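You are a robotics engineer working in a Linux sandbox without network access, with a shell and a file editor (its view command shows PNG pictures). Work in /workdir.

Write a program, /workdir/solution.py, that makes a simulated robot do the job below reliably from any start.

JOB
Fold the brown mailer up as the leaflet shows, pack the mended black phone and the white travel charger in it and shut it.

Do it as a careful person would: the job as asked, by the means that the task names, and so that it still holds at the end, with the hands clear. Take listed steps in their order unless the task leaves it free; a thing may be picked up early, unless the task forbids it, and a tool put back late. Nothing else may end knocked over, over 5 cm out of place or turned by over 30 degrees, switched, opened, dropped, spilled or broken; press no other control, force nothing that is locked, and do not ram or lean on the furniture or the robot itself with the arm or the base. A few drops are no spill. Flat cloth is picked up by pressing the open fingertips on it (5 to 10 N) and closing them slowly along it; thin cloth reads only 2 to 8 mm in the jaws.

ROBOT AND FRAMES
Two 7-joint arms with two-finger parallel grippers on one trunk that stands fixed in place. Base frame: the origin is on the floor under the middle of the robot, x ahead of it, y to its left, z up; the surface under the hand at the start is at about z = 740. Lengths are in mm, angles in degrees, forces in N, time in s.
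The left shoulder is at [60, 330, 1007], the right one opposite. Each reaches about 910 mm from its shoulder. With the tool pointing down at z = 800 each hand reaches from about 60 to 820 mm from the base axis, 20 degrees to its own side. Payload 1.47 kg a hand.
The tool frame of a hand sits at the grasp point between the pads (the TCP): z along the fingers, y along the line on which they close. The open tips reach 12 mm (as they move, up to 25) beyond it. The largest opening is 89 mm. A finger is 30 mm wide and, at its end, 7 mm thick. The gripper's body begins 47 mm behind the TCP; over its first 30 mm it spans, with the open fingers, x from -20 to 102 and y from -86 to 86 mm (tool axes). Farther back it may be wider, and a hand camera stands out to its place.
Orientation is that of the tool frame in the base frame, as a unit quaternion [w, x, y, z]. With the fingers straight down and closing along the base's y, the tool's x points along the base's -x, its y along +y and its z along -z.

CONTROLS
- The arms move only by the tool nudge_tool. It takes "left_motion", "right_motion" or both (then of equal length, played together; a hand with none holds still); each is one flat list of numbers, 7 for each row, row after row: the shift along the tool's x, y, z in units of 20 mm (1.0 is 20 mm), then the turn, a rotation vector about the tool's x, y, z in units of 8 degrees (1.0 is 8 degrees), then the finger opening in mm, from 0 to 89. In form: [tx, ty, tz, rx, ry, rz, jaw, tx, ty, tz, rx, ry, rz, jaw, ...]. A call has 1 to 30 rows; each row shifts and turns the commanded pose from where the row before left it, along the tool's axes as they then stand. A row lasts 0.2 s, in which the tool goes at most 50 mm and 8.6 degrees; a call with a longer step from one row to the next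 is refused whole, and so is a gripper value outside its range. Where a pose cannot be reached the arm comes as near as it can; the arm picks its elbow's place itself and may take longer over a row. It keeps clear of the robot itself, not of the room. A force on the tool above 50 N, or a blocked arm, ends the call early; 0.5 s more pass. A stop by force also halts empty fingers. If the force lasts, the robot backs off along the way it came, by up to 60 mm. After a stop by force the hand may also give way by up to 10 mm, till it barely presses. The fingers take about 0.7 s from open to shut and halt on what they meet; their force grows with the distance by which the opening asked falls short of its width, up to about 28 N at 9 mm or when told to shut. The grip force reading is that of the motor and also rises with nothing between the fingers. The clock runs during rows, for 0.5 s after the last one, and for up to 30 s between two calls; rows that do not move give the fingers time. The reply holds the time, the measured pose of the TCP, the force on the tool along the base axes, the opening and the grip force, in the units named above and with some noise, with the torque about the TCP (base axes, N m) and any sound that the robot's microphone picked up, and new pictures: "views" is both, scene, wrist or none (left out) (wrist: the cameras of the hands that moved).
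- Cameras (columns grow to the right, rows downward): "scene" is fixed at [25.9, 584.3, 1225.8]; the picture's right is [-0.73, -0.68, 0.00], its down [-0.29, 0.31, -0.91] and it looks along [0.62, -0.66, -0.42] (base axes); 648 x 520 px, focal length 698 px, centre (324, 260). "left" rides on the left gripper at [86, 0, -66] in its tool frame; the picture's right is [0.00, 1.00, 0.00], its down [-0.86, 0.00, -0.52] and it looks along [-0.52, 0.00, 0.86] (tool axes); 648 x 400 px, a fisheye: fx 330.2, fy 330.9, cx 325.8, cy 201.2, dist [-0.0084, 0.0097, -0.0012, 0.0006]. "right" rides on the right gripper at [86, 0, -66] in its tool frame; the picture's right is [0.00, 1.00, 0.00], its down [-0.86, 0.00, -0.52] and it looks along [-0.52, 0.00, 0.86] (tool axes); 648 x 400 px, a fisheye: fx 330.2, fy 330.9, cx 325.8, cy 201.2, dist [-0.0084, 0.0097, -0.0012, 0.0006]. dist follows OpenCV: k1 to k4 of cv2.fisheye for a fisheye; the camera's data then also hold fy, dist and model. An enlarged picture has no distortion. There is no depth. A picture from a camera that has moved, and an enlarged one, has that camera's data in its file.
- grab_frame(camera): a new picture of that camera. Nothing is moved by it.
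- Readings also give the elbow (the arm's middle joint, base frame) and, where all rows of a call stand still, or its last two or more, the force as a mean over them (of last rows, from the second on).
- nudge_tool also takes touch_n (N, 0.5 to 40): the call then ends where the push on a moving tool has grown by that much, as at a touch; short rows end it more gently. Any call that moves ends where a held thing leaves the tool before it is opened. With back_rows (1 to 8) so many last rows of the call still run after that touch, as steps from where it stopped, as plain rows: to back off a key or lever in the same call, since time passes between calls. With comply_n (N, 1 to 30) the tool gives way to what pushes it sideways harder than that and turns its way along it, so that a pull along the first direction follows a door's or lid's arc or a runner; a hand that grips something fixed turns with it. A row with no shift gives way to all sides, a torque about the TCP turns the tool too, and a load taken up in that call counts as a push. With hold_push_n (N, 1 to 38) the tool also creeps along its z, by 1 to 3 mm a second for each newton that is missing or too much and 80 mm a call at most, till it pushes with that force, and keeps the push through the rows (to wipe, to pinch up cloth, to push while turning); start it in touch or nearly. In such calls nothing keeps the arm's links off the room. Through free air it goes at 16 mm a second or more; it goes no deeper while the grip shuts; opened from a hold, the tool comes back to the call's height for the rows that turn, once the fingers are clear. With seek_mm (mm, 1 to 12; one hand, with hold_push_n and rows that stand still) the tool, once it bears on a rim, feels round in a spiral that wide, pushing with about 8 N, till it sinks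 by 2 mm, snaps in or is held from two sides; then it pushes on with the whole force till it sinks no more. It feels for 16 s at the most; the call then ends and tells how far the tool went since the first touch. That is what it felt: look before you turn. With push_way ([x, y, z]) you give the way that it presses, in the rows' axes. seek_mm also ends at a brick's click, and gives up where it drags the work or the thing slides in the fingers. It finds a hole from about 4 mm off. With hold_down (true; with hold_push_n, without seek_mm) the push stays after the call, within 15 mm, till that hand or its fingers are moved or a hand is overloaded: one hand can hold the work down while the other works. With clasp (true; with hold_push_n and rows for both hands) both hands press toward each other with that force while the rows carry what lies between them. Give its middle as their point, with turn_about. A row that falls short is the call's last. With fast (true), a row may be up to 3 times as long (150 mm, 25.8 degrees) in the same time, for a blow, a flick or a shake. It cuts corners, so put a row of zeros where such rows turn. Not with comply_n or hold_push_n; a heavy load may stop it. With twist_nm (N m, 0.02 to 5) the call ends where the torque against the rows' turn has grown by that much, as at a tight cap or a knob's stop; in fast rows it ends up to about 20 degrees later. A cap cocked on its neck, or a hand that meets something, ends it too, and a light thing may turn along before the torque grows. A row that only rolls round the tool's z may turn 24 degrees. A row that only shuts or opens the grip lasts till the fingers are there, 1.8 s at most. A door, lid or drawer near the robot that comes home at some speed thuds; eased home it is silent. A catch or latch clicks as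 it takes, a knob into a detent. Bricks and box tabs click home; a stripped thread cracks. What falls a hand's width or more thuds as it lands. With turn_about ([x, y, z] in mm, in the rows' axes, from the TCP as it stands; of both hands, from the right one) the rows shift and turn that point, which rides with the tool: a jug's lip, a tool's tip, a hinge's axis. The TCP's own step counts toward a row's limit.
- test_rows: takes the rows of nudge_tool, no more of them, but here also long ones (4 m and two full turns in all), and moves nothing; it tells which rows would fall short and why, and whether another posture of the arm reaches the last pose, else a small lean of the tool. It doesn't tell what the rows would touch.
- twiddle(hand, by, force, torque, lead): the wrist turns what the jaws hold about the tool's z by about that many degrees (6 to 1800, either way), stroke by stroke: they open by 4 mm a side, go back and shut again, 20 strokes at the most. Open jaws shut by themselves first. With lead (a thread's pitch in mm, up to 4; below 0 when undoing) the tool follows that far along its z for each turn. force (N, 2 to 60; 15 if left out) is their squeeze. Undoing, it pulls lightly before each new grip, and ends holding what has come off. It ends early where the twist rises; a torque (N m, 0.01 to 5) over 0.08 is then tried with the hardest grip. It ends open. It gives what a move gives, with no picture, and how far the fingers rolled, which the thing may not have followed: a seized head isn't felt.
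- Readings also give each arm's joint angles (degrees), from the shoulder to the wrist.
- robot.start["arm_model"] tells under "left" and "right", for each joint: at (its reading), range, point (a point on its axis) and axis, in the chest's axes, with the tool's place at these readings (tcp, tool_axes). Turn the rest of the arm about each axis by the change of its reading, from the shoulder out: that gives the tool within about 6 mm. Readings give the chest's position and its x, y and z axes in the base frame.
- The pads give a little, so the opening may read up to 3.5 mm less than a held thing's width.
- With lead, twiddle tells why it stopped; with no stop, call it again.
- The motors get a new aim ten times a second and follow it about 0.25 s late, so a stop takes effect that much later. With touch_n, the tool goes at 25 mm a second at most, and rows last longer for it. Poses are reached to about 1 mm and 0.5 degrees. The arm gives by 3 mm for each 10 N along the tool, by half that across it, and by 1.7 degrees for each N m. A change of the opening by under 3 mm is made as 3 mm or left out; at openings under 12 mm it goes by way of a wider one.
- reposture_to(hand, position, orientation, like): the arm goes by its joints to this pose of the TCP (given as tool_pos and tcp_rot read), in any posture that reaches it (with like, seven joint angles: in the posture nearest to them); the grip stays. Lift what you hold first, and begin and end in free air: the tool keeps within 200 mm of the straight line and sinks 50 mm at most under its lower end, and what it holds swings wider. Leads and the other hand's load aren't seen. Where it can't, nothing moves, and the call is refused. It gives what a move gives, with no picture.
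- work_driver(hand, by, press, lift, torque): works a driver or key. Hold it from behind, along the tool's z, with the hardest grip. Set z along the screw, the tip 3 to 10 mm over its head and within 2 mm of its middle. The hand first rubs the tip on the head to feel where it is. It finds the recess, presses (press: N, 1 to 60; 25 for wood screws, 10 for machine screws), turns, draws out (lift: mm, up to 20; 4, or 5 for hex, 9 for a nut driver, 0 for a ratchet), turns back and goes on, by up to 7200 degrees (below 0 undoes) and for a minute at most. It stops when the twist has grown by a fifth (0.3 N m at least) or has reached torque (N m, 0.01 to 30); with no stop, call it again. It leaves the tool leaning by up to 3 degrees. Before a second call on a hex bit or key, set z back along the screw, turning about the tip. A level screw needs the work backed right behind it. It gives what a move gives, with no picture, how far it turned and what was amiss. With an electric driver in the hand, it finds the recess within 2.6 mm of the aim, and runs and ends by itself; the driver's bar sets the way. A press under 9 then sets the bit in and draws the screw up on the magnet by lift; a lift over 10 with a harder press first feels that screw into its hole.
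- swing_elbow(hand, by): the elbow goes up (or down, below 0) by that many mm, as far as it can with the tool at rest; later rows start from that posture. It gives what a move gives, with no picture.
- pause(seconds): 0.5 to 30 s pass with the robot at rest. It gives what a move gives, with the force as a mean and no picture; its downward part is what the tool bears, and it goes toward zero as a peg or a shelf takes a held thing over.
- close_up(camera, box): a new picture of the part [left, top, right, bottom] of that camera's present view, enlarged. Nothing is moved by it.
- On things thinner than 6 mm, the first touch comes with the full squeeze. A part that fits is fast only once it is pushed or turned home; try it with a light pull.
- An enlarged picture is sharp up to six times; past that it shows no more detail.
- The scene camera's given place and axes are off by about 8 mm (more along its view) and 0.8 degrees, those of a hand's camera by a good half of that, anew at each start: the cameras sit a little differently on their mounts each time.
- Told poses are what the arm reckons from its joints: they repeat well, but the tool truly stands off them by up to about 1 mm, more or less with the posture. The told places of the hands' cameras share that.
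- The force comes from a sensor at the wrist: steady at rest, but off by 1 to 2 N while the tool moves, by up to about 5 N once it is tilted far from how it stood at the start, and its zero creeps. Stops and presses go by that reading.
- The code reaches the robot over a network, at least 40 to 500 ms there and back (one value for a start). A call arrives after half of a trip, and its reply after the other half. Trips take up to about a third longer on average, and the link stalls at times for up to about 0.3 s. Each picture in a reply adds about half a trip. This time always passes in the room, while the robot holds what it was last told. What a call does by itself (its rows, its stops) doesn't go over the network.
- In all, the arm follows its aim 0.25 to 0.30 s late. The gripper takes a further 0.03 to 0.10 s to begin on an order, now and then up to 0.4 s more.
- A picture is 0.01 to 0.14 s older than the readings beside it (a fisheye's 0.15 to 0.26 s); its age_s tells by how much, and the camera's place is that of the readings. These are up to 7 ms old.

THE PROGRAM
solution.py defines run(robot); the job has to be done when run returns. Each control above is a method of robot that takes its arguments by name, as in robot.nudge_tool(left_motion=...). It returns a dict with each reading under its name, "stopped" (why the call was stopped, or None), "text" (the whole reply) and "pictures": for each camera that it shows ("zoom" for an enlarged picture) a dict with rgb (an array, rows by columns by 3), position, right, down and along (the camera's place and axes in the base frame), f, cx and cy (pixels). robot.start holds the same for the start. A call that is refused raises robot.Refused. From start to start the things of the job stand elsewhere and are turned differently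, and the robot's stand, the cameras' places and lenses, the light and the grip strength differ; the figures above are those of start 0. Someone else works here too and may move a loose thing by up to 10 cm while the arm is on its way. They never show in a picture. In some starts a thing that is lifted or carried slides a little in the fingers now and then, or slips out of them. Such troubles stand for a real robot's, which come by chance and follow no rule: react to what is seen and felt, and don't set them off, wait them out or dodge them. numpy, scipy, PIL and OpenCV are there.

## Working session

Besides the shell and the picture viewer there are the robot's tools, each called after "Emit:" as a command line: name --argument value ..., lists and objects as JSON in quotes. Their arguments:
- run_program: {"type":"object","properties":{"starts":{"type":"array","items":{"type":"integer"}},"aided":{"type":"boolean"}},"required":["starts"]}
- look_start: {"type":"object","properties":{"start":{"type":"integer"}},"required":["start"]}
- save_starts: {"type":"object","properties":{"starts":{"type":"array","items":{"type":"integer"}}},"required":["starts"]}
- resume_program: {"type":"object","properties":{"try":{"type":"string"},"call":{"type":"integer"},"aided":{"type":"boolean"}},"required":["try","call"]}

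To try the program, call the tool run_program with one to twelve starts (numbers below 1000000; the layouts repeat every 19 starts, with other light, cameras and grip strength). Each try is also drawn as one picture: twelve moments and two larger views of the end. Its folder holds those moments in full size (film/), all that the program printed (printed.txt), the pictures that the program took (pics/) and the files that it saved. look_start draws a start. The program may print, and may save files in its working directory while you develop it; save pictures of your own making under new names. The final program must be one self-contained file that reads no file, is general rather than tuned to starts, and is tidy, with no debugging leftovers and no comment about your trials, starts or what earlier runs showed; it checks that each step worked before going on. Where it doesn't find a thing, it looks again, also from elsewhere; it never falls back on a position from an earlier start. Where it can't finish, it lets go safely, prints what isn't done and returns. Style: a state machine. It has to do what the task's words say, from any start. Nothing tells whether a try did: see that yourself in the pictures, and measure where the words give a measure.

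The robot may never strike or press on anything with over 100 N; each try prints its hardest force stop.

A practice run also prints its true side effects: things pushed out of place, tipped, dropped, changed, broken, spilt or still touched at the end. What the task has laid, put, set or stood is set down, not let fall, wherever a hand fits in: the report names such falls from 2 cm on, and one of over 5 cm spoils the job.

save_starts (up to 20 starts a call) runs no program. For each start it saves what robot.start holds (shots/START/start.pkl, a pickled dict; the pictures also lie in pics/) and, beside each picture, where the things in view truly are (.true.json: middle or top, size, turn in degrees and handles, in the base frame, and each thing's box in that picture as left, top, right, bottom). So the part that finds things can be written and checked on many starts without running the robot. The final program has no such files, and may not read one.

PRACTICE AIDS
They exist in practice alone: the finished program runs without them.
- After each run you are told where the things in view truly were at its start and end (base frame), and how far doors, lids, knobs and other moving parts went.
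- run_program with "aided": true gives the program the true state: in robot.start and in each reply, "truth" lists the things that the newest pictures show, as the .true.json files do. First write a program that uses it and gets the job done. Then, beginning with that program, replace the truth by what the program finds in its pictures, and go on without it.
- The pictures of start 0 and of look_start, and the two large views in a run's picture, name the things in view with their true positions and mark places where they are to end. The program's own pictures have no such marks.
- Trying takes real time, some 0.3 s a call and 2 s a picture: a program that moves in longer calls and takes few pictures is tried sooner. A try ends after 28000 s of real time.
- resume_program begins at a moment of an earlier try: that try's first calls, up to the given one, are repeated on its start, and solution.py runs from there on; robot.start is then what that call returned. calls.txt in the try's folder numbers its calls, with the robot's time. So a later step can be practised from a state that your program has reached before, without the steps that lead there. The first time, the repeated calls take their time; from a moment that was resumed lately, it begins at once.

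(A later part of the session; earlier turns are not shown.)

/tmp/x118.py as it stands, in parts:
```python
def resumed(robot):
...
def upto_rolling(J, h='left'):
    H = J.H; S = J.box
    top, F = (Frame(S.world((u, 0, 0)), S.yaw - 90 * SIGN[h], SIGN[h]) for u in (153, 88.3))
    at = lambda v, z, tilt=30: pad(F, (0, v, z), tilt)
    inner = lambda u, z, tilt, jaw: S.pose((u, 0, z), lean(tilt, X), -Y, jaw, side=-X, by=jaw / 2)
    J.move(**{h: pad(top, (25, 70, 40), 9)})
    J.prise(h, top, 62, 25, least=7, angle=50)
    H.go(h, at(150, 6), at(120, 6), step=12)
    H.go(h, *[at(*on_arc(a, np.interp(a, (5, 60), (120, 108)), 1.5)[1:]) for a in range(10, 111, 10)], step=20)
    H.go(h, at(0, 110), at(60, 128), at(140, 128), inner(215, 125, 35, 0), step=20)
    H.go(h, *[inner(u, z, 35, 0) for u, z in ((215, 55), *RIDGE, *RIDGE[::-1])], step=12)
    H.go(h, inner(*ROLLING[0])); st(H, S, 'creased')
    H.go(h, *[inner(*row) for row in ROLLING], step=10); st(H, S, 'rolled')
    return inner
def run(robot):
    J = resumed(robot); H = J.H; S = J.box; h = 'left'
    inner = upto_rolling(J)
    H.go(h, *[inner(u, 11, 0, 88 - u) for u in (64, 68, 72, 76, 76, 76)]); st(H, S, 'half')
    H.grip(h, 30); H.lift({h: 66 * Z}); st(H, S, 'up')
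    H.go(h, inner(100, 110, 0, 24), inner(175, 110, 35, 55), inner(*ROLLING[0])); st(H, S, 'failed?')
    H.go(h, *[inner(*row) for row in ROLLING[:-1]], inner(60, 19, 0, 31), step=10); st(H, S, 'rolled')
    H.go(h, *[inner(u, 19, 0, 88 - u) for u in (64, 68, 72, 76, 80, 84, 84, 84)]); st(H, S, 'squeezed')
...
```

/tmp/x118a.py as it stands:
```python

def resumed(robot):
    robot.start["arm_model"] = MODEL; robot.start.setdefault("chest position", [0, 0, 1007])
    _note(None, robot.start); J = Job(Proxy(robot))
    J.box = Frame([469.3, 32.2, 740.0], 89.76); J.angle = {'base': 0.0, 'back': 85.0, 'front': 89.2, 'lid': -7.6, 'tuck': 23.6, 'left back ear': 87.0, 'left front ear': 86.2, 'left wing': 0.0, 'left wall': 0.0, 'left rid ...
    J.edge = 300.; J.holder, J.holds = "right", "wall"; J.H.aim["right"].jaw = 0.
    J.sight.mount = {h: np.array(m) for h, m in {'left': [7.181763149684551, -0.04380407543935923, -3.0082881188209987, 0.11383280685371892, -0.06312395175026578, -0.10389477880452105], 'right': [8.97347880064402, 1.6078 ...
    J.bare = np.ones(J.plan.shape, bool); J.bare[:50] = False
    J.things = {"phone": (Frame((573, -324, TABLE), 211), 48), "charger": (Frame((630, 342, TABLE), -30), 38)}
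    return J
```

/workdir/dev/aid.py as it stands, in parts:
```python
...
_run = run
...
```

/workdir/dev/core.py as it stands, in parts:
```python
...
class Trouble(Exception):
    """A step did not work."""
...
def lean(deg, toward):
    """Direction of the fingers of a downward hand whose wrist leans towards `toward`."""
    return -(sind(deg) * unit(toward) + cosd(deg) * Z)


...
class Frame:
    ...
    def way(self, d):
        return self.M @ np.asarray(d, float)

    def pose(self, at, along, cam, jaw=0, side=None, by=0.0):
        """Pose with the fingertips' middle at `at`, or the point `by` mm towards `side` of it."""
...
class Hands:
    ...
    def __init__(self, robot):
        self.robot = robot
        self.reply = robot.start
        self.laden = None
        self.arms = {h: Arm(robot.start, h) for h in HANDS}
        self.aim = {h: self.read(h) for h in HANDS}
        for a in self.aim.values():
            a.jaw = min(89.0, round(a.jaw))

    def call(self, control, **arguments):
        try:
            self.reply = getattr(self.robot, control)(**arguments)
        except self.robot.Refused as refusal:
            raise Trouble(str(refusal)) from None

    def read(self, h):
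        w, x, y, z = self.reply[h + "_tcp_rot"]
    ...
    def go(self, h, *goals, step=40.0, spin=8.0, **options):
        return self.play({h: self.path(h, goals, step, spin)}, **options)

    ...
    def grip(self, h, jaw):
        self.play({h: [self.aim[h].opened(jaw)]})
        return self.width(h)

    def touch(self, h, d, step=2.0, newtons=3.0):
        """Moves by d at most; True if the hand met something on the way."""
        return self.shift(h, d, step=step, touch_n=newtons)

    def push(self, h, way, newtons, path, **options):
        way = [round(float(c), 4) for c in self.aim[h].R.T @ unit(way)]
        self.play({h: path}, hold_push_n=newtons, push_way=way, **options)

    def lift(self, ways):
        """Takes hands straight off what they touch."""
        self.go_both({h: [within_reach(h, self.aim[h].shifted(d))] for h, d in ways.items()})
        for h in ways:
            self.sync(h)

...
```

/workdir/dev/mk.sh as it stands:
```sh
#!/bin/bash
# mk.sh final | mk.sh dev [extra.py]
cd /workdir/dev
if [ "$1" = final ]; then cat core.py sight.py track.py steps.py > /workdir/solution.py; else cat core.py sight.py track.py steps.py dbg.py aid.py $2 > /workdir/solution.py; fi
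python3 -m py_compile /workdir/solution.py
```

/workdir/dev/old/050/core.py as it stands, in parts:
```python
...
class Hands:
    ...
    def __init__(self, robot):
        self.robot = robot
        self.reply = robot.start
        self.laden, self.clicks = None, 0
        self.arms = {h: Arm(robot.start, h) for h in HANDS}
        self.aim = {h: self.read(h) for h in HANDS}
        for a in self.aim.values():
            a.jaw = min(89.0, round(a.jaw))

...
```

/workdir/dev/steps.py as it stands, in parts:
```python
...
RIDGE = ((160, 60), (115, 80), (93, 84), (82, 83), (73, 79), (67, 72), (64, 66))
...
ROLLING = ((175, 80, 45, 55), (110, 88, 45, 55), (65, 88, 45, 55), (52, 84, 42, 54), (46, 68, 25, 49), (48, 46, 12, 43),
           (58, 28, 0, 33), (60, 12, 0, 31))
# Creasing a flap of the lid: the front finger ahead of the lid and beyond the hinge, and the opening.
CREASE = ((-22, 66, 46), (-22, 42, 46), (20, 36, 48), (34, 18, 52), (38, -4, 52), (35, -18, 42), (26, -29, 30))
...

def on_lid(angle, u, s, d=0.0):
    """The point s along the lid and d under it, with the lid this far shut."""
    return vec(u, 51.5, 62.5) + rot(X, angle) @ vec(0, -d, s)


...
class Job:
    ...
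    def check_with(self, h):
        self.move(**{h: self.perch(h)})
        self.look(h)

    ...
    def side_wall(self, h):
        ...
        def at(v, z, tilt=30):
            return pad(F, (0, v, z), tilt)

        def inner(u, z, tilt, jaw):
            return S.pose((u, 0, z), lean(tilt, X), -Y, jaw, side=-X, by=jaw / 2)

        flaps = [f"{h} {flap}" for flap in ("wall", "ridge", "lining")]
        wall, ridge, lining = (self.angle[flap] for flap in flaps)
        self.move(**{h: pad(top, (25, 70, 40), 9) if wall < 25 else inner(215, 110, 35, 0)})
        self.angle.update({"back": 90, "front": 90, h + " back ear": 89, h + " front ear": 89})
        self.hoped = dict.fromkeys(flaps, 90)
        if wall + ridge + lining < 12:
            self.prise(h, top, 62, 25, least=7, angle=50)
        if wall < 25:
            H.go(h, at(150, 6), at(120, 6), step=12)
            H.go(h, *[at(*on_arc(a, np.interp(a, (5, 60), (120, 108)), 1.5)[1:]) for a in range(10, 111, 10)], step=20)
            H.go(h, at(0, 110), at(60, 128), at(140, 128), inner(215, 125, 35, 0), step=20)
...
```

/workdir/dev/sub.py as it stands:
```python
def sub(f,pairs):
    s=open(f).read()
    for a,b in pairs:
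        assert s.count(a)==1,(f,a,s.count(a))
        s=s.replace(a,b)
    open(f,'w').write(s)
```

Emit:
resume_program --try "072_start118" --call 199 --aided true

```text
start 118: the program ran to its end; ended at 496 s after 49 calls; force stops 0; side effects: parcel front is still touched; picture: runs/077_start118/film.png
truly, at the start (base frame, mm): brown mailer middle [489.0, -5.0, 741.0], turned -57.0 degrees; mended black phone middle [558.0, -297.0, 748.0], turned 122.0 degrees; brown mailer inside top [492.0, -3.0, 743.0], turned -57.0 degrees; white travel charger middle [605.0, 311.0, 751.0], turned -120.0 degrees; brown mailer left back ear middle [497.0, 129.0, 741.0], turned to 0.0 degrees (shut 90.0, open 0.0); brown mailer left lid wing middle [570.0, 167.0, 741.0], turned to 0.0 degrees (shut 90.0, open 0.0); brown mailer left inner wall middle [387.0, 150.0, 741.0], turned to -0.0 degrees (shut 90.0, open 0.0); brown mailer left wall top middle [405.0, 123.0, 741.0], turned to -0.0 degrees (shut 90.0, open 0.0); brown mailer left outer wall middle [423.0, 94.0, 741.0], turned to -0.0 degrees (shut 90.0, open 0.0); brown mailer right front ear middle [481.0, -139.0, 741.0], turned to -0.0 degrees (shut 90.0, open 0.0); brown mailer front wall middle [421.0, -50.0, 741.0], turned to 0.0 degrees (shut 90.0, open 0.0); brown mailer right outer wall middle [554.0, -105.0, 741.0], turned to -0.0 degrees (shut 90.0, open 0.0); brown mailer right wall top middle [573.0, -133.0, 741.0], turned to -0.0 degrees (shut 90.0, open 0.0); brown mailer lid middle [625.0, 84.0, 741.0], turned to -0.0 degrees (shut 90.0, open 0.0); brown mailer back wall middle [557.0, 40.0, 741.0], turned to -0.0 degrees (shut 90.0, open 0.0); brown mailer right inner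 wall middle [591.0, -160.0, 741.0], turned to -0.0 degrees (shut 90.0, open 0.0)
truly, at the end (base frame, mm): brown mailer middle [471.0, 30.0, 742.0], turned 90.0 degrees; mended black phone middle [573.0, -324.0, 748.0], turned 121.0 degrees; brown mailer inside top [467.0, 30.0, 743.0], turned 90.0 degrees; white travel charger middle [630.0, 342.0, 751.0], turned -120.0 degrees; brown mailer front wall middle [522.0, 30.0, 772.0], turned to 90.1 degrees (shut 90.0, open 0.0); brown mailer right wall top middle [471.0, 116.0, 802.0], turned to 90.6 degrees (shut 90.0, open 0.0); brown mailer right lid wing middle [410.0, 130.0, 852.0], turned to 0.8 degrees (shut 90.0, open 0.0); brown mailer left front ear middle [500.0, -55.0, 771.0], turned to 87.9 degrees (shut 90.0, open 0.0); brown mailer right outer wall middle [471.0, 119.0, 772.0], turned to 89.5 degrees (shut 90.0, open 0.0); brown mailer right front ear middle [500.0, 115.0, 771.0], turned to 89.4 degrees (shut 90.0, open 0.0); brown mailer right inner wall middle [471.0, 112.0, 773.0], turned to 88.8 degrees (shut 90.0, open 0.0); brown mailer right back ear middle [441.0, 115.0, 771.0], turned to 89.4 degrees (shut 90.0, open 0.0); brown mailer back wall middle [418.0, 30.0, 772.0], turned to 88.5 degrees (shut 90.0, open 0.0); brown mailer left back ear middle [441.0, -57.0, 771.0], turned to 84.1 degrees (shut 90.0, open 0.0); brown mailer lid middle [409.0, 30.0, 852.0], turned to -8.1 degrees (shut 90.0, open 0.0); brown mailer left outer wall middle [471.0, -89.0, 742.0], turned to 0.3 degrees (shut 90.0, open 0.0)
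truly, parts that move: brown mailer left back ear turns from 90 (shut) to 0 (open) degrees: 0 at the start, 0 to 84.2 on the way, 84.1 at the end; brown mailer left lid wing turns from 90 (shut) to 0 (open) degrees: 0 at the start, 0 to 0.8 on the way, 0.8 at the end; brown mailer left inner wall turns from 90 (shut) to 0 (open) degrees: -0 at the start, -0 to -0 on the way, -0 at the end; brown mailer left wall top turns from 90 (shut) to 0 (open) degrees: -0 at the start, -0 to -0 on the way, -0 at the end; brown mailer left outer wall turns from 90 (shut) to 0 (open) degrees: -0 at the start, -0 to 0.3 on the way, 0.3 at the end; brown mailer right front ear turns from 90 (shut) to 0 (open) degrees: -0 at the start, -0 to 90.1 on the way, 89.4 at the end; brown mailer front wall turns from 90 (shut) to 0 (open) degrees: 0 at the start, 0 to 90.1 on the way, 90.1 at the end; brown mailer right outer wall turns from 90 (shut) to 0 (open) degrees: -0 at the start, -0 to 90.4 on the way, 89.5 at the end
ars 89.5 89.5 tip [82.  -0.4 11.8] F [0.6 0.9 2.8] 11.6
[468] up         w 89.7 r 69.9 l 107.3 ears 89.4 89.5 tip [82.3  0.1 76.8] F [0.2 0.1 0.2] 29.7
[472] failed?    w 89.7 r 69.9 l 107.0 ears 89.4 89.5 tip [194.1  -1.1  61.8] F [-0.   0.5  0.7] 54.3
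[477] rolled     w 88.2 r 68.3 l 87.7 ears 89.1 89.3 tip [74.3 -0.9 19.8] F [ 0.3 -0.2  1.8] 30.5
[480] squeezed   w 90.0 r 69.4 l 110.7 ears 89.5 89.5 tip [84.7 -0.6 19.5] F [-1.1  0.   0.9] 9.2
[484] stroked    w 89.7 r 77.0 l 102.2 ears 89.4 89.5 tip [83.8 -0.4  7.7] F [0.4 0.3 0.4] 16.5
[485] 24         w 89.7 r 77.0 l 102.2 ears 89.4 89.5 tip [83.4 -0.7  8.1] F [0.2 0.  0.7] 24.3
[487] up         w 89.7 r 77.0 l 102.2 ears 89.4 89.5 tip [83.2 -0.1 78. ] F [0.4 0.7 0.6] 24.3
[488] over       w 89.7 r 77.0 l 102.2 ears 89.4 89.5 tip [83.7 -0.4 70.3] F [0.4 0.2 0.6] 0.0
   >> heard: click
time_s: 490.7
left_tool_pos: [470.5, 116.2, 828.6]
left_tcp_rot: [0.001, 1.0, -0.003, -0.002]
left_force: [-0.6, 0.3, 2.2]
left_torque: [-0.02, 0.0, 0.02]
left_width: 0.0
left_grasp_force: 22.7
left_joint angles: [34.0, 10.7, -6.6, 128.7, 2.1, 40.8, 25.6]
left_elbow: [150.9, 275.9, 1285.1]
right_tool_pos: [521.6, 25.8, 790.9]
right_tcp_rot: [0.073, -0.703, 0.704, 0.074]
right_force: [0.7, -0.1, 0.3]
right_torque: [-0.03, 0.09, 0.01]
right_width: 2.7
right_grasp_force: 25.1
right_joint angles: [28.7, 30.8, 7.1, 108.2, 11.0, 34.8, 116.0]
right_elbow: [228.1, -230.9, 1232.0]
left joints allow a turn about the tool's z of: [210.0, -150.0]
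chest position: [0.2, 0.0, 1007.1]
chest axes: [[1.0, 0.0, 0.0], [0.0, 1.0, 0.0], [0.0, 0.0, 1.0]]
heard: click
stopped in row 8 (left hand): the force on the tool changed by as much as was asked; the commanded pose now lies on the row's line, as far along as the tool got ['stopped', 'text', 'time_s', 'left_tool_pos', 'left_tcp_rot', 'left_force', 'left_torque', 'left_width', 'left_grasp_force', 'left_joint angles', 'left_elbow', 'right_tool_pos', 'right_tcp_rot', 'right_force', 'right_torque', 'right_width', 'right_grasp_force', 'right_joint angles', 'right_elbow', "left joints allow a turn about the tool's z of", 'chest position', 'chest axes', 'heard', 'stopped in row 8 (left hand)', 'truth', 'pictures']
[491] pressed    w 89.6 r 85.4 l 93.9 ears 89.4 89.4 tip [84.  -0.8 64.2] F [0.3 0.6 2.2] 0.0
[494] pushed     w 90.4 r 90.5 l 88.8 ears 90.1 90.1 tip [82.9 -1.2 63.3] F [ 2.4  5.4 16.4] 0.0
[495] off        w 89.5 r 90.6 l 88.8 ears 89.4 89.4 tip [114.2 -20.   94.8] F [0.7 0.2 1. ] 0.0
```

```bash
cd /workdir/dev; python3 - <<'E'
from sub import sub
sub('core.py',[('''        self.laden = None
        self.arms''','''        self.laden, self.clicks = None, 0
        self.arms'''),
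('''            raise Trouble(str(refusal)) from None
''','''            raise Trouble(str(refusal)) from None
        self.clicks += "click" in str(self.reply.get("heard"))
''')])
sub('steps.py',[('''           (58, 28, 0, 33), (60, 12, 0, 31))
''','''           (58, 28, 0, 33), (60, 19, 0, 31))
# Stroking the lining down with the inner finger, so that its tab drops into the slot in the floor.
STROKE = ((85, 19), (85, 19), (85, 17), (85, 15), (85, 13), (84, 11), (83, 10), (82, 9), (81, 8), (80, 8), (76, 8))
'''),
('''def on_lid(angle''','''def inner(S, u, z, tilt, jaw):
    """A hand across a side wall, leaning outwards, with the edge of its inner pad at u and z."""
    return S.pose((u, 0, z), lean(tilt, X), -Y, jaw, side=-X, by=jaw / 2)


def on_lid(angle'''),
('''        def inner(u, z, tilt, jaw):
            return S.pose((u, 0, z), lean(tilt, X), -Y, jaw, side=-X, by=jaw / 2)

''',''),
('inner(215, 110, 35, 0)','inner(S, 215, 110, 35, 0)'),
('inner(215, 125, 35, 0)','inner(S, 215, 125, 35, 0)'),
('''            H.go(h, *[inner(u, z, 35, 0) for u, z in ((215, 55), *RIDGE, *RIDGE[::-1])], step=12)
        H.go(h, inner(*ROLLING[0]))
        H.go(h, *[inner(*row) for row in ROLLING], step=10)
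        H.go(h, *[inner(u, 11, 0, 88 - u) for u in (64, 68, 72, 76, 80, 84, 84, 84)])
        H.grip(h, 24)
        H.lift({h: 66 * Z})
        H.go(h, S.pose((84, 0, 75), -Z, -Y, 0), S.pose((84, 0, 70), -Z, -Y, 0))
        H.touch(h, -16 * Z, step=2, newtons=12)
        H.lift({h: 40 * Z + S.way(30 * X - 20 * Y)})
        self.check_with(h)
''','''            H.go(h, *[inner(S, u, z, 35, 0) for u, z in ((215, 55), *RIDGE, *RIDGE[::-1])], step=12)
        for _ in range(3):
            if self.lock_lining(h, S):
                break
            H.go(h, inner(S, 175, 110, 35, 55))
        self.check_with(h)

    def lock_lining(self, h, S):
        """Rolls a lining in, squeezes it to its wall and presses it down; returns whether its tab clicked home."""
        H, clicks = self.H, self.H.clicks
        H.go(h, inner(S, *ROLLING[0]))
        H.go(h, *[inner(S, *row) for row in ROLLING], step=10)
        H.go(h, *[inner(S, u, 19, 0, 88 - u) for u in (64, 68, 72, 76, 80, 84, 84, 84)])
        H.go(h, *[inner(S, u, z, 0, 16) for u, z in STROKE])
        H.grip(h, 24)
        H.lift({h: 70 * Z})
        H.go(h, inner(S, 84, 75, 0, 0), inner(S, 84, 70, 0, 0))
        if H.touch(h, -16 * Z, step=2, newtons=12):
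            H.push(h, -Z, 18, [H.aim[h]] * 10)
        H.lift({h: 50 * Z + S.way(30 * X - 20 * Y)})
        return H.clicks > clicks
''')])
E
sed -i 's/^wrap_method(Job, .prise.*/&\nwrap_method(Job, "lock_lining", lambda J, r, *a: LINE.append(f"lock {r}"))/' aid.py
./mk.sh final; awk 'length>120{print FNR": "length}' ../solution.py; cat /tmp/x118a.py - > /tmp/x118.py <<'E'
def run(robot):
    global Job
    J = resumed(robot); J.survey = lambda: None; Job = lambda robot: J; _run(None)
E
./mk.sh dev /tmp/x118.py
```

```text
(no output)
```

Emit:
resume_program --try "072_start118" --call 199 --aided true

```text
start 118: the program ran to its end; ended at 833 s after 194 calls; force stops 0; side effects: none; picture: runs/078_start118/film.png
truly, at the start (base frame, mm): brown mailer middle [489.0, -5.0, 741.0], turned -57.0 degrees; mended black phone middle [558.0, -297.0, 748.0], turned 122.0 degrees; brown mailer inside top [492.0, -3.0, 743.0], turned -57.0 degrees; white travel charger middle [605.0, 311.0, 751.0], turned -120.0 degrees; brown mailer left back ear middle [497.0, 129.0, 741.0], turned to 0.0 degrees (shut 90.0, open 0.0); brown mailer left lid wing middle [570.0, 167.0, 741.0], turned to 0.0 degrees (shut 90.0, open 0.0); brown mailer left inner wall middle [387.0, 150.0, 741.0], turned to -0.0 degrees (shut 90.0, open 0.0); brown mailer left wall top middle [405.0, 123.0, 741.0], turned to -0.0 degrees (shut 90.0, open 0.0); brown mailer left outer wall middle [423.0, 94.0, 741.0], turned to -0.0 degrees (shut 90.0, open 0.0); brown mailer right front ear middle [481.0, -139.0, 741.0], turned to -0.0 degrees (shut 90.0, open 0.0); brown mailer front wall middle [421.0, -50.0, 741.0], turned to 0.0 degrees (shut 90.0, open 0.0);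 brown mailer right outer wall middle [554.0, -105.0, 741.0], turned to -0.0 degrees (shut 90.0, open 0.0); brown mailer right wall top middle [573.0, -133.0, 741.0], turned to -0.0 degrees (shut 90.0, open 0.0); brown mailer lid middle [625.0, 84.0, 741.0], turned to -0.0 degrees (shut 90.0, open 0.0); brown mailer back wall middle [557.0, 40.0, 741.0], turned to -0.0 degrees (shut 90.0, open 0.0); brown mailer right inner wall middle [591.0, -160.0, 741.0], turned to -0.0 degrees (shut 90.0, open 0.0)
truly, at the end (base frame, mm): brown mailer left wall top middle [468.0, -53.0, 802.0], turned to 93.2 degrees (shut 90.0, open 0.0); brown mailer right wall top middle [466.0, 117.0, 803.0], turned to 89.9 degrees (shut 90.0, open 0.0); brown mailer left lid wing middle [466.0, -45.0, 778.0], turned to 90.0 degrees (shut 90.0, open 0.0); brown mailer right lid wing middle [464.0, 109.0, 778.0], turned to 89.4 degrees (shut 90.0, open 0.0); brown mailer left outer wall middle [468.0, -56.0, 772.0], turned to 89.6 degrees (shut 90.0, open 0.0); brown mailer right outer wall middle [466.0, 121.0, 772.0], turned to 89.5 degrees (shut 90.0, open 0.0); brown mailer left inner wall middle [468.0, -49.0, 772.0], turned to 86.1 degrees (shut 90.0, open 0.0); brown mailer right inner wall middle [466.0, 113.0, 773.0], turned to 89.4 degrees (shut 90.0, open 0.0); brown mailer lid middle [466.0, 32.0, 800.0], turned to 91.4 degrees (shut 90.0, open 0.0); brown mailer front wall middle [519.0, 33.0, 772.0], turned to 89.2 degrees (shut 90.0, open 0.0); brown mailer tuck flap middle [515.0, 33.0, 771.0], turned to 88.2 degrees (shut 90.0, open 0.0); brown mailer back wall middle [416.0, 31.0, 772.0], turned to 91.2 degrees (shut 90.0, open 0.0); mailer leaflet middle [940.0, -38.0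, 873.0], turned -107.0 degrees
truly, parts that move: brown mailer left back ear turns from 90 (shut) to 0 (open) degrees: 0 at the start, 0 to 90.1 on the way, 89.5 at the end; brown mailer left lid wing turns from 90 (shut) to 0 (open) degrees: 0 at the start, 0 to 157.2 on the way, 90 at the end; brown mailer left inner wall turns from 90 (shut) to 0 (open) degrees: -0 at the start, -0 to 109.5 on the way, 86.1 at the end; brown mailer left wall top turns from 90 (shut) to 0 (open) degrees: -0 at the start, -0.4 to 99.3 on the way, 93.2 at the end; brown mailer left outer wall turns from 90 (shut) to 0 (open) degrees: -0 at the start, -0 to 90.4 on the way, 89.6 at the end; brown mailer right front ear turns from 90 (shut) to 0 (open) degrees: -0 at the start, -0 to 90 on the way, 89.4 at the end; brown mailer front wall turns from 90 (shut) to 0 (open) degrees: 0 at the start, 0 to 90.1 on the way, 89.2 at the end; brown mailer right outer wall turns from 90 (shut) to 0 (open) degrees: -0 at the start, -0 to 90.4 on the way, 89.5 at the end
   >> heard: click
416 left_wall: slid-2.5 | lock True | L0q14 lw=90
   >> stopped in row 23 (right hand): the held thing left the tool; the commanded pose is now the measured one
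   >> heard: click
477 right_wall: L1q12 | L2q14 | slid0.3 | lock True | L3q14 rw=90
567 pack_phone: L4q14 | L6q14 | L7q13
622 pack_charger: L9q14 | L10q13
664 right_wing: L11q13 | L12q14 rw=90
699 tuck_flap: L13q12 tuck=82
726 left_wing: L14q10 | L15q10 | L16q11 lw=91
772 shut_lid: L17q10 | L18q10 lid=92 tuck=110(88)
The mailer is folded, packed and shut.
```

```bash
cd /workdir/dev; ./mk.sh final; mkdir -p old/079; cp core.py sight.py track.py steps.py ../solution.py old/079/; md5sum ../solution.py; grep -c truth ../solution.py
```

```text
340bad8fd9dee198e8c3095b3119008c  ../solution.py
0
```

Emit:
run_program --starts '[123,124,125,126,127,128,129,130,131,132,133,134]' --aided false

```text
start 123: the program ran to its end; ended at 742 s after 374 calls; force stops 0; side effects: none; picture: runs/079_start123/film.png
truly, at the start (base frame, mm): brown mailer middle [524.0, -167.0, 741.0], turned -10.0 degrees; mended black phone middle [513.0, -404.0, 748.0], turned -62.0 degrees; brown mailer inside top [524.0, -163.0, 743.0], turned -10.0 degrees; white travel charger middle [605.0, 227.0, 751.0], turned -30.0 degrees; brown mailer front wall middle [509.0, -248.0, 741.0], turned to 0.0 degrees (shut 90.0, open 0.0); brown mailer left lid wing middle [455.0, 10.0, 741.0], turned to 0.0 degrees (shut 90.0, open 0.0); brown mailer right front ear middle [615.0, -266.0, 741.0], turned to -0.0 degrees (shut 90.0, open 0.0); brown mailer left front ear middle [404.0, -227.0, 741.0], turned to -0.0 degrees (shut 90.0, open 0.0); brown mailer left back ear middle [432.0, -69.0, 741.0], turned to 0.0 degrees (shut 90.0, open 0.0); brown mailer lid middle [553.0, -8.0, 741.0], turned to -0.0 degrees (shut 90.0, open 0.0); brown mailer tuck flap middle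 [566.0, 68.0, 741.0], turned to -0.0 degrees (shut 90.0, open 0.0); brown mailer left inner wall middle [341.0, -134.0, 741.0], turned to -0.0 degrees (shut 90.0, open 0.0); brown mailer left wall top middle [373.0, -140.0, 741.0], turned to -0.0 degrees (shut 90.0, open 0.0); brown mailer right outer wall middle [641.0, -189.0, 741.0], turned to -0.0 degrees (shut 90.0, open 0.0); brown mailer left outer wall middle [407.0, -146.0, 741.0], turned to -0.0 degrees (shut 90.0, open 0.0); brown mailer back wall middle [538.0, -87.0, 741.0], turned to -0.0 degrees (shut 90.0, open 0.0)
truly, at the end (base frame, mm): brown mailer middle [465.0, 31.0, 741.0], turned 91.0 degrees; brown mailer left wall top middle [466.0, -54.0, 802.0], turned to 92.9 degrees (shut 90.0, open 0.0); brown mailer right wall top middle [464.0, 116.0, 802.0], turned to 92.8 degrees (shut 90.0, open 0.0); brown mailer left lid wing middle [464.0, -46.0, 778.0], turned to 90.4 degrees (shut 90.0, open 0.0); brown mailer right lid wing middle [463.0, 108.0, 778.0], turned to 89.9 degrees (shut 90.0, open 0.0); brown mailer left outer wall middle [466.0, -58.0, 772.0], turned to 89.6 degrees (shut 90.0, open 0.0); brown mailer right outer wall middle [464.0, 119.0, 772.0], turned to 89.6 degrees (shut 90.0, open 0.0); brown mailer left inner wall middle [466.0, -51.0, 772.0], turned to 86.4 degrees (shut 90.0, open 0.0); brown mailer right inner wall middle [464.0, 112.0, 773.0], turned to 86.5 degrees (shut 90.0, open 0.0); brown mailer lid middle [465.0, 31.0, 800.0], turned to 91.4 degrees (shut 90.0, open 0.0); brown mailer front wall middle [517.0, 31.0, 772.0], turned to 89.2 degrees (shut 90.0, open 0.0); brown mailer tuck flap middle [514.0, 31.0, 771.0], turned to 88.2 degrees (shut 90.0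, open 0.0); brown mailer back wall middle [414.0, 30.0, 772.0], turned to 91.2 degrees (shut 90.0, open 0.0); mailer leaflet middle [935.0, -45.0, 873.0], turned -85.0 degrees
truly, parts that move: brown mailer front wall turns from 90 (shut) to 0 (open) degrees: 0 at the start, 0 to 139.7 on the way, 89.2 at the end; brown mailer left lid wing turns from 90 (shut) to 0 (open) degrees: 0 at the start, 0 to 161.5 on the way, 90.4 at the end; brown mailer right front ear turns from 90 (shut) to 0 (open) degrees: -0 at the start, -11.3 to 154.7 on the way, 89.4 at the end; brown mailer left front ear turns from 90 (shut) to 0 (open) degrees: -0 at the start, -11.3 to 153.6 on the way, 89.4 at the end; brown mailer left back ear turns from 90 (shut) to 0 (open) degrees: 0 at the start, -55 to 150.7 on the way, 89.5 at the end; brown mailer lid turns from 90 (shut) to 0 (open) degrees: -0 at the start, -25.7 to 91.4 on the way, 91.4 at the end; brown mailer tuck flap turns from 90 (shut) to 0 (open) degrees: -0 at the start, -0 to 141.1 on the way, 88.2 at the end; brown mailer left inner wall turns from 90 (shut) to 0 (open) degrees: -0 at the start, -0 to 108.5 on the way, 86.4 at the end
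The mailer is folded, packed and shut.

start 124: the program ran to its end; ended at 827 s after 400 calls; force stops 0; side effects: none; picture: runs/079_start124/film.png
truly, at the start (base frame, mm): brown mailer middle [529.0, -62.0, 741.0], turned -34.0 degrees; mended black phone middle [606.0, -263.0, 748.0], turned 126.0 degrees; brown mailer inside top [531.0, -58.0, 743.0], turned -34.0 degrees; white travel charger middle [539.0, 268.0, 751.0], turned -99.0 degrees; brown mailer left back ear middle [485.0, 66.0, 741.0], turned to 0.0 degrees (shut 90.0, open 0.0); brown mailer left lid wing middle [539.0, 129.0, 741.0], turned to 0.0 degrees (shut 90.0, open 0.0); brown mailer left inner wall middle [375.0, 43.0, 741.0], turned to -0.0 degrees (shut 90.0, open 0.0); brown mailer left wall top middle [403.0, 25.0, 741.0], turned to -0.0 degrees (shut 90.0, open 0.0); brown mailer left outer wall middle [430.0, 6.0, 741.0], turned to -0.0 degrees (shut 90.0, open 0.0); brown mailer lid middle [620.0, 72.0, 741.0], turned to -0.0 degrees (shut 90.0, open 0.0); brown mailer back wall middle [575.0, 6.0, 741.0], turned to -0.0 degrees (shut 90.0, open 0.0); brown mailer left front ear middle [394.0, -67.0, 741.0], turned to -0.0 degrees (shut 90.0, open 0.0); brown mailer tuck flap middle [664.0, 136.0, 741.0], turned to -0.0 degrees (shut 90.0, open 0.0); brown mailer front wall middle [482.0, -129.0, 741.0], turned to 0.0 degrees (shut 90.0, open 0.0); brown mailer right front ear middle [572.0, -189.0, 741.0], turned to -0.0 degrees (shut 90.0, open 0.0); brown mailer right lid wing middle [702.0, 16.0, 741.0], turned to 0.0 degrees (shut 90.0, open 0.0)
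truly, at the end (base frame, mm): brown mailer right wall top middle [482.0, 117.0, 802.0], turned to 93.3 degrees (shut 90.0, open 0.0); brown mailer left wall top middle [482.0, -53.0, 802.0], turned to 93.4 degrees (shut 90.0, open 0.0); brown mailer right lid wing middle [481.0, 109.0, 778.0], turned to 89.8 degrees (shut 90.0, open 0.0); brown mailer left lid wing middle [481.0, -45.0, 778.0], turned to 89.0 degrees (shut 90.0, open 0.0); brown mailer right outer wall middle [482.0, 121.0, 772.0], turned to 89.6 degrees (shut 90.0, open 0.0); brown mailer left outer wall middle [482.0, -56.0, 772.0], turned to 89.6 degrees (shut 90.0, open 0.0); brown mailer right inner wall middle [482.0, 113.0, 772.0], turned to 86.0 degrees (shut 90.0, open 0.0); brown mailer left inner wall middle [482.0, -49.0, 772.0], turned to 85.9 degrees (shut 90.0, open 0.0); brown mailer lid middle [482.0, 32.0, 800.0], turned to 91.4 degrees (shut 90.0, open 0.0); brown mailer front wall middle [534.0, 32.0, 772.0], turned to 89.2 degrees (shut 90.0, open 0.0); brown mailer tuck flap middle [531.0, 32.0, 771.0], turned to 88.2 degrees (shut 90.0, open 0.0); brown mailer back wall middle [431.0, 32.0, 772.0], turned to 91.2 degrees (shut 90.0, open 0.0); mailer leaflet middle [913.0, -51.0, 873.0], turned -89.0 degrees
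truly, parts that move: brown mailer left back ear turns from 90 (shut) to 0 (open) degrees: 0 at the start, -60.7 to 148.5 on the way, 89.5 at the end; brown mailer left lid wing turns from 90 (shut) to 0 (open) degrees: 0 at the start, 0 to 155.5 on the way, 89 at the end; brown mailer left inner wall turns from 90 (shut) to 0 (open) degrees: -0 at the start, -0 to 108.9 on the way, 85.9 at the end; brown mailer left wall top turns from 90 (shut) to 0 (open) degrees: -0 at the start, -1 to 99 on the way, 93.4 at the end; brown mailer left outer wall turns from 90 (shut) to 0 (open) degrees: -0 at the start, -0 to 90.4 on the way, 89.6 at the end; brown mailer lid turns from 90 (shut) to 0 (open) degrees: -0 at the start, -27.9 to 91.4 on the way, 91.4 at the end; brown mailer back wall turns from 90 (shut) to 0 (open) degrees: -0 at the start, -0 to 155.6 on the way, 91.2 at the end; brown mailer left front ear turns from 90 (shut) to 0 (open) degrees: -0 at the start, -10.4 to 150.1 on the way, 89.4 at the end
The mailer is folded, packed and shut.

start 125: the program ran to its end; ended at 878 s after 389 calls; force stops 0; side effects: none; picture: runs/079_start125/film.png
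truly, at the start (base frame, mm): brown mailer middle [493.0, -6.0, 741.0], turned -90.0 degrees; mended black phone middle [528.0, -349.0, 748.0], turned -25.0 degrees; brown mailer inside top [497.0, -6.0, 743.0], turned -90.0 degrees; white travel charger middle [544.0, 284.0, 751.0], turned 104.0 degrees; brown mailer left inner wall middle [494.0, 180.0, 741.0], turned to -0.0 degrees (shut 90.0, open 0.0); brown mailer left back ear middle [574.0, 102.0, 741.0], turned to 0.0 degrees (shut 90.0, open 0.0); brown mailer left wall top middle [494.0, 147.0, 741.0], turned to -0.0 degrees (shut 90.0, open 0.0); brown mailer left lid wing middle [656.0, 93.0, 741.0], turned to 0.0 degrees (shut 90.0, open 0.0); brown mailer left outer wall middle [494.0, 114.0, 741.0], turned to -0.0 degrees (shut 90.0, open 0.0); brown mailer right inner wall middle [492.0, -191.0, 741.0], turned to -0.0 degrees (shut 90.0, open 0.0); brown mailer left front ear middle [413.0, 102.0, 741.0], turned to -0.0 degrees (shut 90.0, open 0.0); brown mailer right wall top middle [492.0, -158.0, 741.0], turned to -0.0 degrees (shut 90.0, open 0.0); brown mailer right front ear middle [412.0, -113.0, 741.0], turned to -0.0 degrees (shut 90.0, open 0.0); brown mailer back wall middle [575.0, -6.0, 741.0], turned to -0.0 degrees (shut 90.0, open 0.0); brown mailer lid middle [655.0, -6.0, 741.0], turned to -0.0 degrees (shut 90.0, open 0.0); brown mailer right outer wall middle [492.0, -125.0, 741.0], turned to -0.0 degrees (shut 90.0, open 0.0)
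truly, at the end (base frame, mm): brown mailer left wall top middle [480.0, -57.0, 802.0], turned to 93.2 degrees (shut 90.0, open 0.0); brown mailer right wall top middle [475.0, 113.0, 802.0], turned to 93.1 degrees (shut 90.0, open 0.0); brown mailer left lid wing middle [479.0, -49.0, 778.0], turned to 90.9 degrees (shut 90.0, open 0.0); brown mailer right lid wing middle [474.0, 105.0, 778.0], turned to 90.4 degrees (shut 90.0, open 0.0); brown mailer left outer wall middle [481.0, -60.0, 772.0], turned to 89.6 degrees (shut 90.0, open 0.0); brown mailer right outer wall middle [475.0, 117.0, 772.0], turned to 89.6 degrees (shut 90.0, open 0.0); brown mailer left inner wall middle [480.0, -53.0, 772.0], turned to 86.1 degrees (shut 90.0, open 0.0); brown mailer right inner wall middle [475.0, 109.0, 772.0], turned to 86.2 degrees (shut 90.0, open 0.0); brown mailer lid middle [477.0, 28.0, 800.0], turned to 91.2 degrees (shut 90.0, open 0.0); brown mailer front wall middle [530.0, 30.0, 772.0], turned to 89.2 degrees (shut 90.0, open 0.0); brown mailer tuck flap middle [527.0, 30.0, 771.0], turned to 88.3 degrees (shut 90.0, open 0.0); brown mailer back wall middle [427.0, 26.0, 772.0], turned to 91.2 degrees (shut 90.0, open 0.0); mailer leaflet middle [918.0, -60.0, 873.0], turned -74.0 degrees
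truly, parts that move: brown mailer left inner wall turns from 90 (shut) to 0 (open) degrees: -0 at the start, -0 to 108.8 on the way, 86.1 at the end; brown mailer left back ear turns from 90 (shut) to 0 (open) degrees: 0 at the start, -62 to 152.9 on the way, 89.5 at the end; brown mailer left wall top turns from 90 (shut) to 0 (open) degrees: -0 at the start, -0 to 99.1 on the way, 93.2 at the end; brown mailer left lid wing turns from 90 (shut) to 0 (open) degrees: 0 at the start, 0 to 158.3 on the way, 90.9 at the end; brown mailer left outer wall turns from 90 (shut) to 0 (open) degrees: -0 at the start, -0 to 90.4 on the way, 89.6 at the end; brown mailer right inner wall turns from 90 (shut) to 0 (open) degrees: -0 at the start, -0 to 109.3 on the way, 86.2 at the end; brown mailer left front ear turns from 90 (shut) to 0 (open) degrees: -0 at the start, -10.2 to 155.2 on the way, 89.4 at the end; brown mailer right wall top turns from 90 (shut) to 0 (open) degrees: -0 at the start, -0.5 to 99.2 on the way, 93.1 at the end
The mailer is folded, packed and shut.

start 126: the program ran to its end; ended at 900 s after 375 calls; force stops 0; side effects: none; picture: runs/079_start126/film.png
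truly, at the start (base frame, mm): brown mailer middle [464.0, 143.0, 741.0], turned -74.0 degrees; mended black phone middle [466.0, -193.0, 748.0], turned 63.0 degrees; brown mailer inside top [468.0, 144.0, 743.0], turned -74.0 degrees; white travel charger middle [508.0, 418.0, 751.0], turned 81.0 degrees; brown mailer right inner wall middle [516.0, -35.0, 741.0], turned to -0.0 degrees (shut 90.0, open 0.0); brown mailer right wall top middle [507.0, -4.0, 741.0], turned to -0.0 degrees (shut 90.0, open 0.0); brown mailer right front ear middle [417.0, 17.0, 741.0], turned to -0.0 degrees (shut 90.0, open 0.0); brown mailer right outer wall middle [497.0, 29.0, 741.0], turned to -0.0 degrees (shut 90.0, open 0.0); brown mailer left wall top middle [422.0, 290.0, 741.0], turned to -0.0 degrees (shut 90.0, open 0.0); brown mailer left outer wall middle [431.0, 257.0, 741.0], turned to -0.0 degrees (shut 90.0, open 0.0); brown mailer left inner wall middle [413.0, 322.0, 741.0], turned to -0.0 degrees (shut 90.0, open 0.0); brown mailer left back ear middle [512.0, 269.0, 741.0], turned to 0.0 degrees (shut 90.0, open 0.0); brown mailer left front ear middle [357.0, 224.0, 741.0], turned to -0.0 degrees (shut 90.0, open 0.0); brown mailer right back ear middle [572.0, 62.0, 741.0], turned to 0.0 degrees (shut 90.0, open 0.0); brown mailer back wall middle [543.0, 166.0, 741.0], turned to -0.0 degrees (shut 90.0, open 0.0); brown mailer left lid wing middle [593.0, 284.0, 741.0], turned to 0.0 degrees (shut 90.0, open 0.0)
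truly, at the end (base frame, mm): brown mailer left wall top middle [474.0, -52.0, 802.0], turned to 93.2 degrees (shut 90.0, open 0.0); brown mailer right wall top middle [470.0, 118.0, 802.0], turned to 93.2 degrees (shut 90.0, open 0.0); brown mailer left lid wing middle [472.0, -43.0, 778.0], turned to 91.3 degrees (shut 90.0, open 0.0); brown mailer right lid wing middle [469.0, 109.0, 778.0], turned to 91.9 degrees (shut 90.0, open 0.0); brown mailer left outer wall middle [474.0, -55.0, 772.0], turned to 89.6 degrees (shut 90.0, open 0.0); brown mailer right outer wall middle [470.0, 122.0, 772.0], turned to 89.6 degrees (shut 90.0, open 0.0); brown mailer left inner wall middle [474.0, -48.0, 772.0], turned to 86.1 degrees (shut 90.0, open 0.0); brown mailer right inner wall middle [470.0, 114.0, 772.0], turned to 86.1 degrees (shut 90.0, open 0.0); brown mailer lid middle [472.0, 33.0, 800.0], turned to 91.4 degrees (shut 90.0, open 0.0); brown mailer front wall middle [524.0, 34.0, 772.0], turned to 89.2 degrees (shut 90.0, open 0.0); brown mailer tuck flap middle [521.0, 34.0, 771.0], turned to 88.2 degrees (shut 90.0, open 0.0); brown mailer back wall middle [421.0, 32.0, 772.0], turned to 91.2 degrees (shut 90.0, open 0.0); mailer leaflet middle [874.0, -18.0, 873.0], turned -104.0 degrees
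truly, parts that move: brown mailer right inner wall turns from 90 (shut) to 0 (open) degrees: -0 at the start, -0 to 107.6 on the way, 86.1 at the end; brown mailer right wall top turns from 90 (shut) to 0 (open) degrees: -0 at the start, -0 to 98 on the way, 93.2 at the end; brown mailer right front ear turns from 90 (shut) to 0 (open) degrees: -0 at the start, -9.2 to 155 on the way, 89.4 at the end; brown mailer right outer wall turns from 90 (shut) to 0 (open) degrees: -0 at the start, -0 to 90.4 on the way, 89.6 at the end; brown mailer left wall top turns from 90 (shut) to 0 (open) degrees: -0 at the start, -1.1 to 99.3 on the way, 93.2 at the end; brown mailer left outer wall turns from 90 (shut) to 0 (open) degrees: -0 at the start, -0 to 90.4 on the way, 89.6 at the end; brown mailer left inner wall turns from 90 (shut) to 0 (open) degrees: -0 at the start, -0 to 108.6 on the way, 86.1 at the end; brown mailer left back ear turns from 90 (shut) to 0 (open) degrees: 0 at the start, -57.5 to 149.4 on the way, 89.5 at the end
The mailer is folded, packed and shut.

start 127: the program ran to its end; ended at 888 s after 422 calls; force stops 0; side effects: none; picture: runs/079_start127/film.png
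truly, at the start (base frame, mm): brown mailer middle [561.0, 35.0, 741.0], turned -54.0 degrees; mended black phone middle [539.0, -348.0, 748.0], turned 18.0 degrees; brown mailer inside top [564.0, 37.0, 743.0], turned -54.0 degrees; white travel charger middle [627.0, 336.0, 751.0], turned -92.0 degrees; brown mailer right front ear middle [559.0, -99.0, 741.0], turned to -0.0 degrees (shut 90.0, open 0.0); brown mailer left lid wing middle [633.0, 211.0, 741.0], turned to 0.0 degrees (shut 90.0, open 0.0); brown mailer left back ear middle [562.0, 169.0, 741.0], turned to 0.0 degrees (shut 90.0, open 0.0); brown mailer right outer wall middle [631.0, -61.0, 741.0], turned to -0.0 degrees (shut 90.0, open 0.0); brown mailer right wall top middle [651.0, -88.0, 741.0], turned to -0.0 degrees (shut 90.0, open 0.0); brown mailer front wall middle [495.0, -13.0, 741.0], turned to 0.0 degrees (shut 90.0, open 0.0); brown mailer right inner wall middle [670.0, -115.0, 741.0], turned to -0.0 degrees (shut 90.0, open 0.0); brown mailer left inner wall middle [451.0, 185.0, 741.0], turned to -0.0 degrees (shut 90.0, open 0.0); brown mailer left wall top middle [470.0, 158.0, 741.0], turned to -0.0 degrees (shut 90.0, open 0.0); brown mailer left outer wall middle [490.0, 131.0, 741.0], turned to -0.0 degrees (shut 90.0, open 0.0); brown mailer lid middle [692.0, 131.0, 741.0], turned to -0.0 degrees (shut 90.0, open 0.0); brown mailer tuck flap middle [754.0, 176.0, 741.0], turned to -0.0 degrees (shut 90.0, open 0.0)
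truly, at the end (base frame, mm): brown mailer right wall top middle [475.0, 116.0, 802.0], turned to 93.2 degrees (shut 90.0, open 0.0); brown mailer left wall top middle [475.0, -55.0, 802.0], turned to 93.2 degrees (shut 90.0, open 0.0); brown mailer right lid wing middle [474.0, 108.0, 778.0], turned to 90.2 degrees (shut 90.0, open 0.0); brown mailer left lid wing middle [474.0, -46.0, 778.0], turned to 91.4 degrees (shut 90.0, open 0.0); brown mailer left outer wall middle [475.0, -58.0, 772.0], turned to 89.6 degrees (shut 90.0, open 0.0); brown mailer right outer wall middle [475.0, 119.0, 772.0], turned to 89.6 degrees (shut 90.0, open 0.0); brown mailer left inner wall middle [475.0, -51.0, 772.0], turned to 86.2 degrees (shut 90.0, open 0.0); brown mailer right inner wall middle [475.0, 112.0, 772.0], turned to 86.1 degrees (shut 90.0, open 0.0); brown mailer lid middle [475.0, 31.0, 800.0], turned to 91.4 degrees (shut 90.0, open 0.0); brown mailer front wall middle [527.0, 31.0, 772.0], turned to 89.2 degrees (shut 90.0, open 0.0); brown mailer tuck flap middle [524.0, 31.0, 771.0], turned to 88.2 degrees (shut 90.0, open 0.0); brown mailer back wall middle [424.0, 31.0, 772.0], turned to 91.2 degrees (shut 90.0, open 0.0)
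truly, parts that move: brown mailer right front ear turns from 90 (shut) to 0 (open) degrees: -0 at the start, -10 to 153.8 on the way, 89.4 at the end; brown mailer left lid wing turns from 90 (shut) to 0 (open) degrees: 0 at the start, 0 to 159.4 on the way, 91.4 at the end; brown mailer left back ear turns from 90 (shut) to 0 (open) degrees: 0 at the start, -59.5 to 151.6 on the way, 89.5 at the end; brown mailer right outer wall turns from 90 (shut) to 0 (open) degrees: -0 at the start, -0 to 90.4 on the way, 89.6 at the end; brown mailer right wall top turns from 90 (shut) to 0 (open) degrees: -0 at the start, -0.6 to 99 on the way, 93.2 at the end; brown mailer front wall turns from 90 (shut) to 0 (open) degrees: 0 at the start, 0 to 139.5 on the way, 89.2 at the end; brown mailer right inner wall turns from 90 (shut) to 0 (open) degrees: -0 at the start, -0 to 108.1 on the way, 86.1 at the end; brown mailer left inner wall turns from 90 (shut) to 0 (open) degrees: -0 at the start, -0 to 109.7 on the way, 86.2 at the end
pack_phone: the fingers missed the phone
The mailer is folded, packed and shut.

start 128: the program ran to its end; ended at 819 s after 411 calls; force stops 0; side effects: none; picture: runs/079_start128/film.png
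truly, at the start (base frame, mm): brown mailer middle [595.0, 40.0, 741.0], turned -161.0 degrees; mended black phone middle [589.0, -314.0, 748.0], turned -120.0 degrees; brown mailer inside top [596.0, 36.0, 743.0], turned -161.0 degrees; white travel charger middle [631.0, 315.0, 751.0], turned -160.0 degrees; brown mailer right front ear middle [467.0, 81.0, 741.0], turned to -0.0 degrees (shut 90.0, open 0.0); brown mailer front wall middle [568.0, 117.0, 741.0], turned to 0.0 degrees (shut 90.0, open 0.0); brown mailer right outer wall middle [482.0, 1.0, 741.0], turned to -0.0 degrees (shut 90.0, open 0.0); brown mailer right wall top middle [450.0, -10.0, 741.0], turned to -0.0 degrees (shut 90.0, open 0.0); brown mailer right inner wall middle [419.0, -21.0, 741.0], turned to -0.0 degrees (shut 90.0, open 0.0); brown mailer left front ear middle [670.0, 151.0, 741.0], turned to -0.0 degrees (shut 90.0, open 0.0); brown mailer right back ear middle [520.0, -71.0, 741.0], turned to 0.0 degrees (shut 90.0, open 0.0); brown mailer right lid wing middle [554.0, -146.0, 741.0], turned to 0.0 degrees (shut 90.0, open 0.0); brown mailer left outer wall middle [707.0, 79.0, 741.0], turned to -0.0 degrees (shut 90.0, open 0.0); brown mailer back wall middle [622.0, -38.0, 741.0], turned to -0.0 degrees (shut 90.0, open 0.0); brown mailer left wall top middle [739.0, 90.0, 741.0], turned to -0.0 degrees (shut 90.0, open 0.0); brown mailer lid middle [648.0, -113.0, 741.0], turned to -0.0 degrees (shut 90.0, open 0.0)
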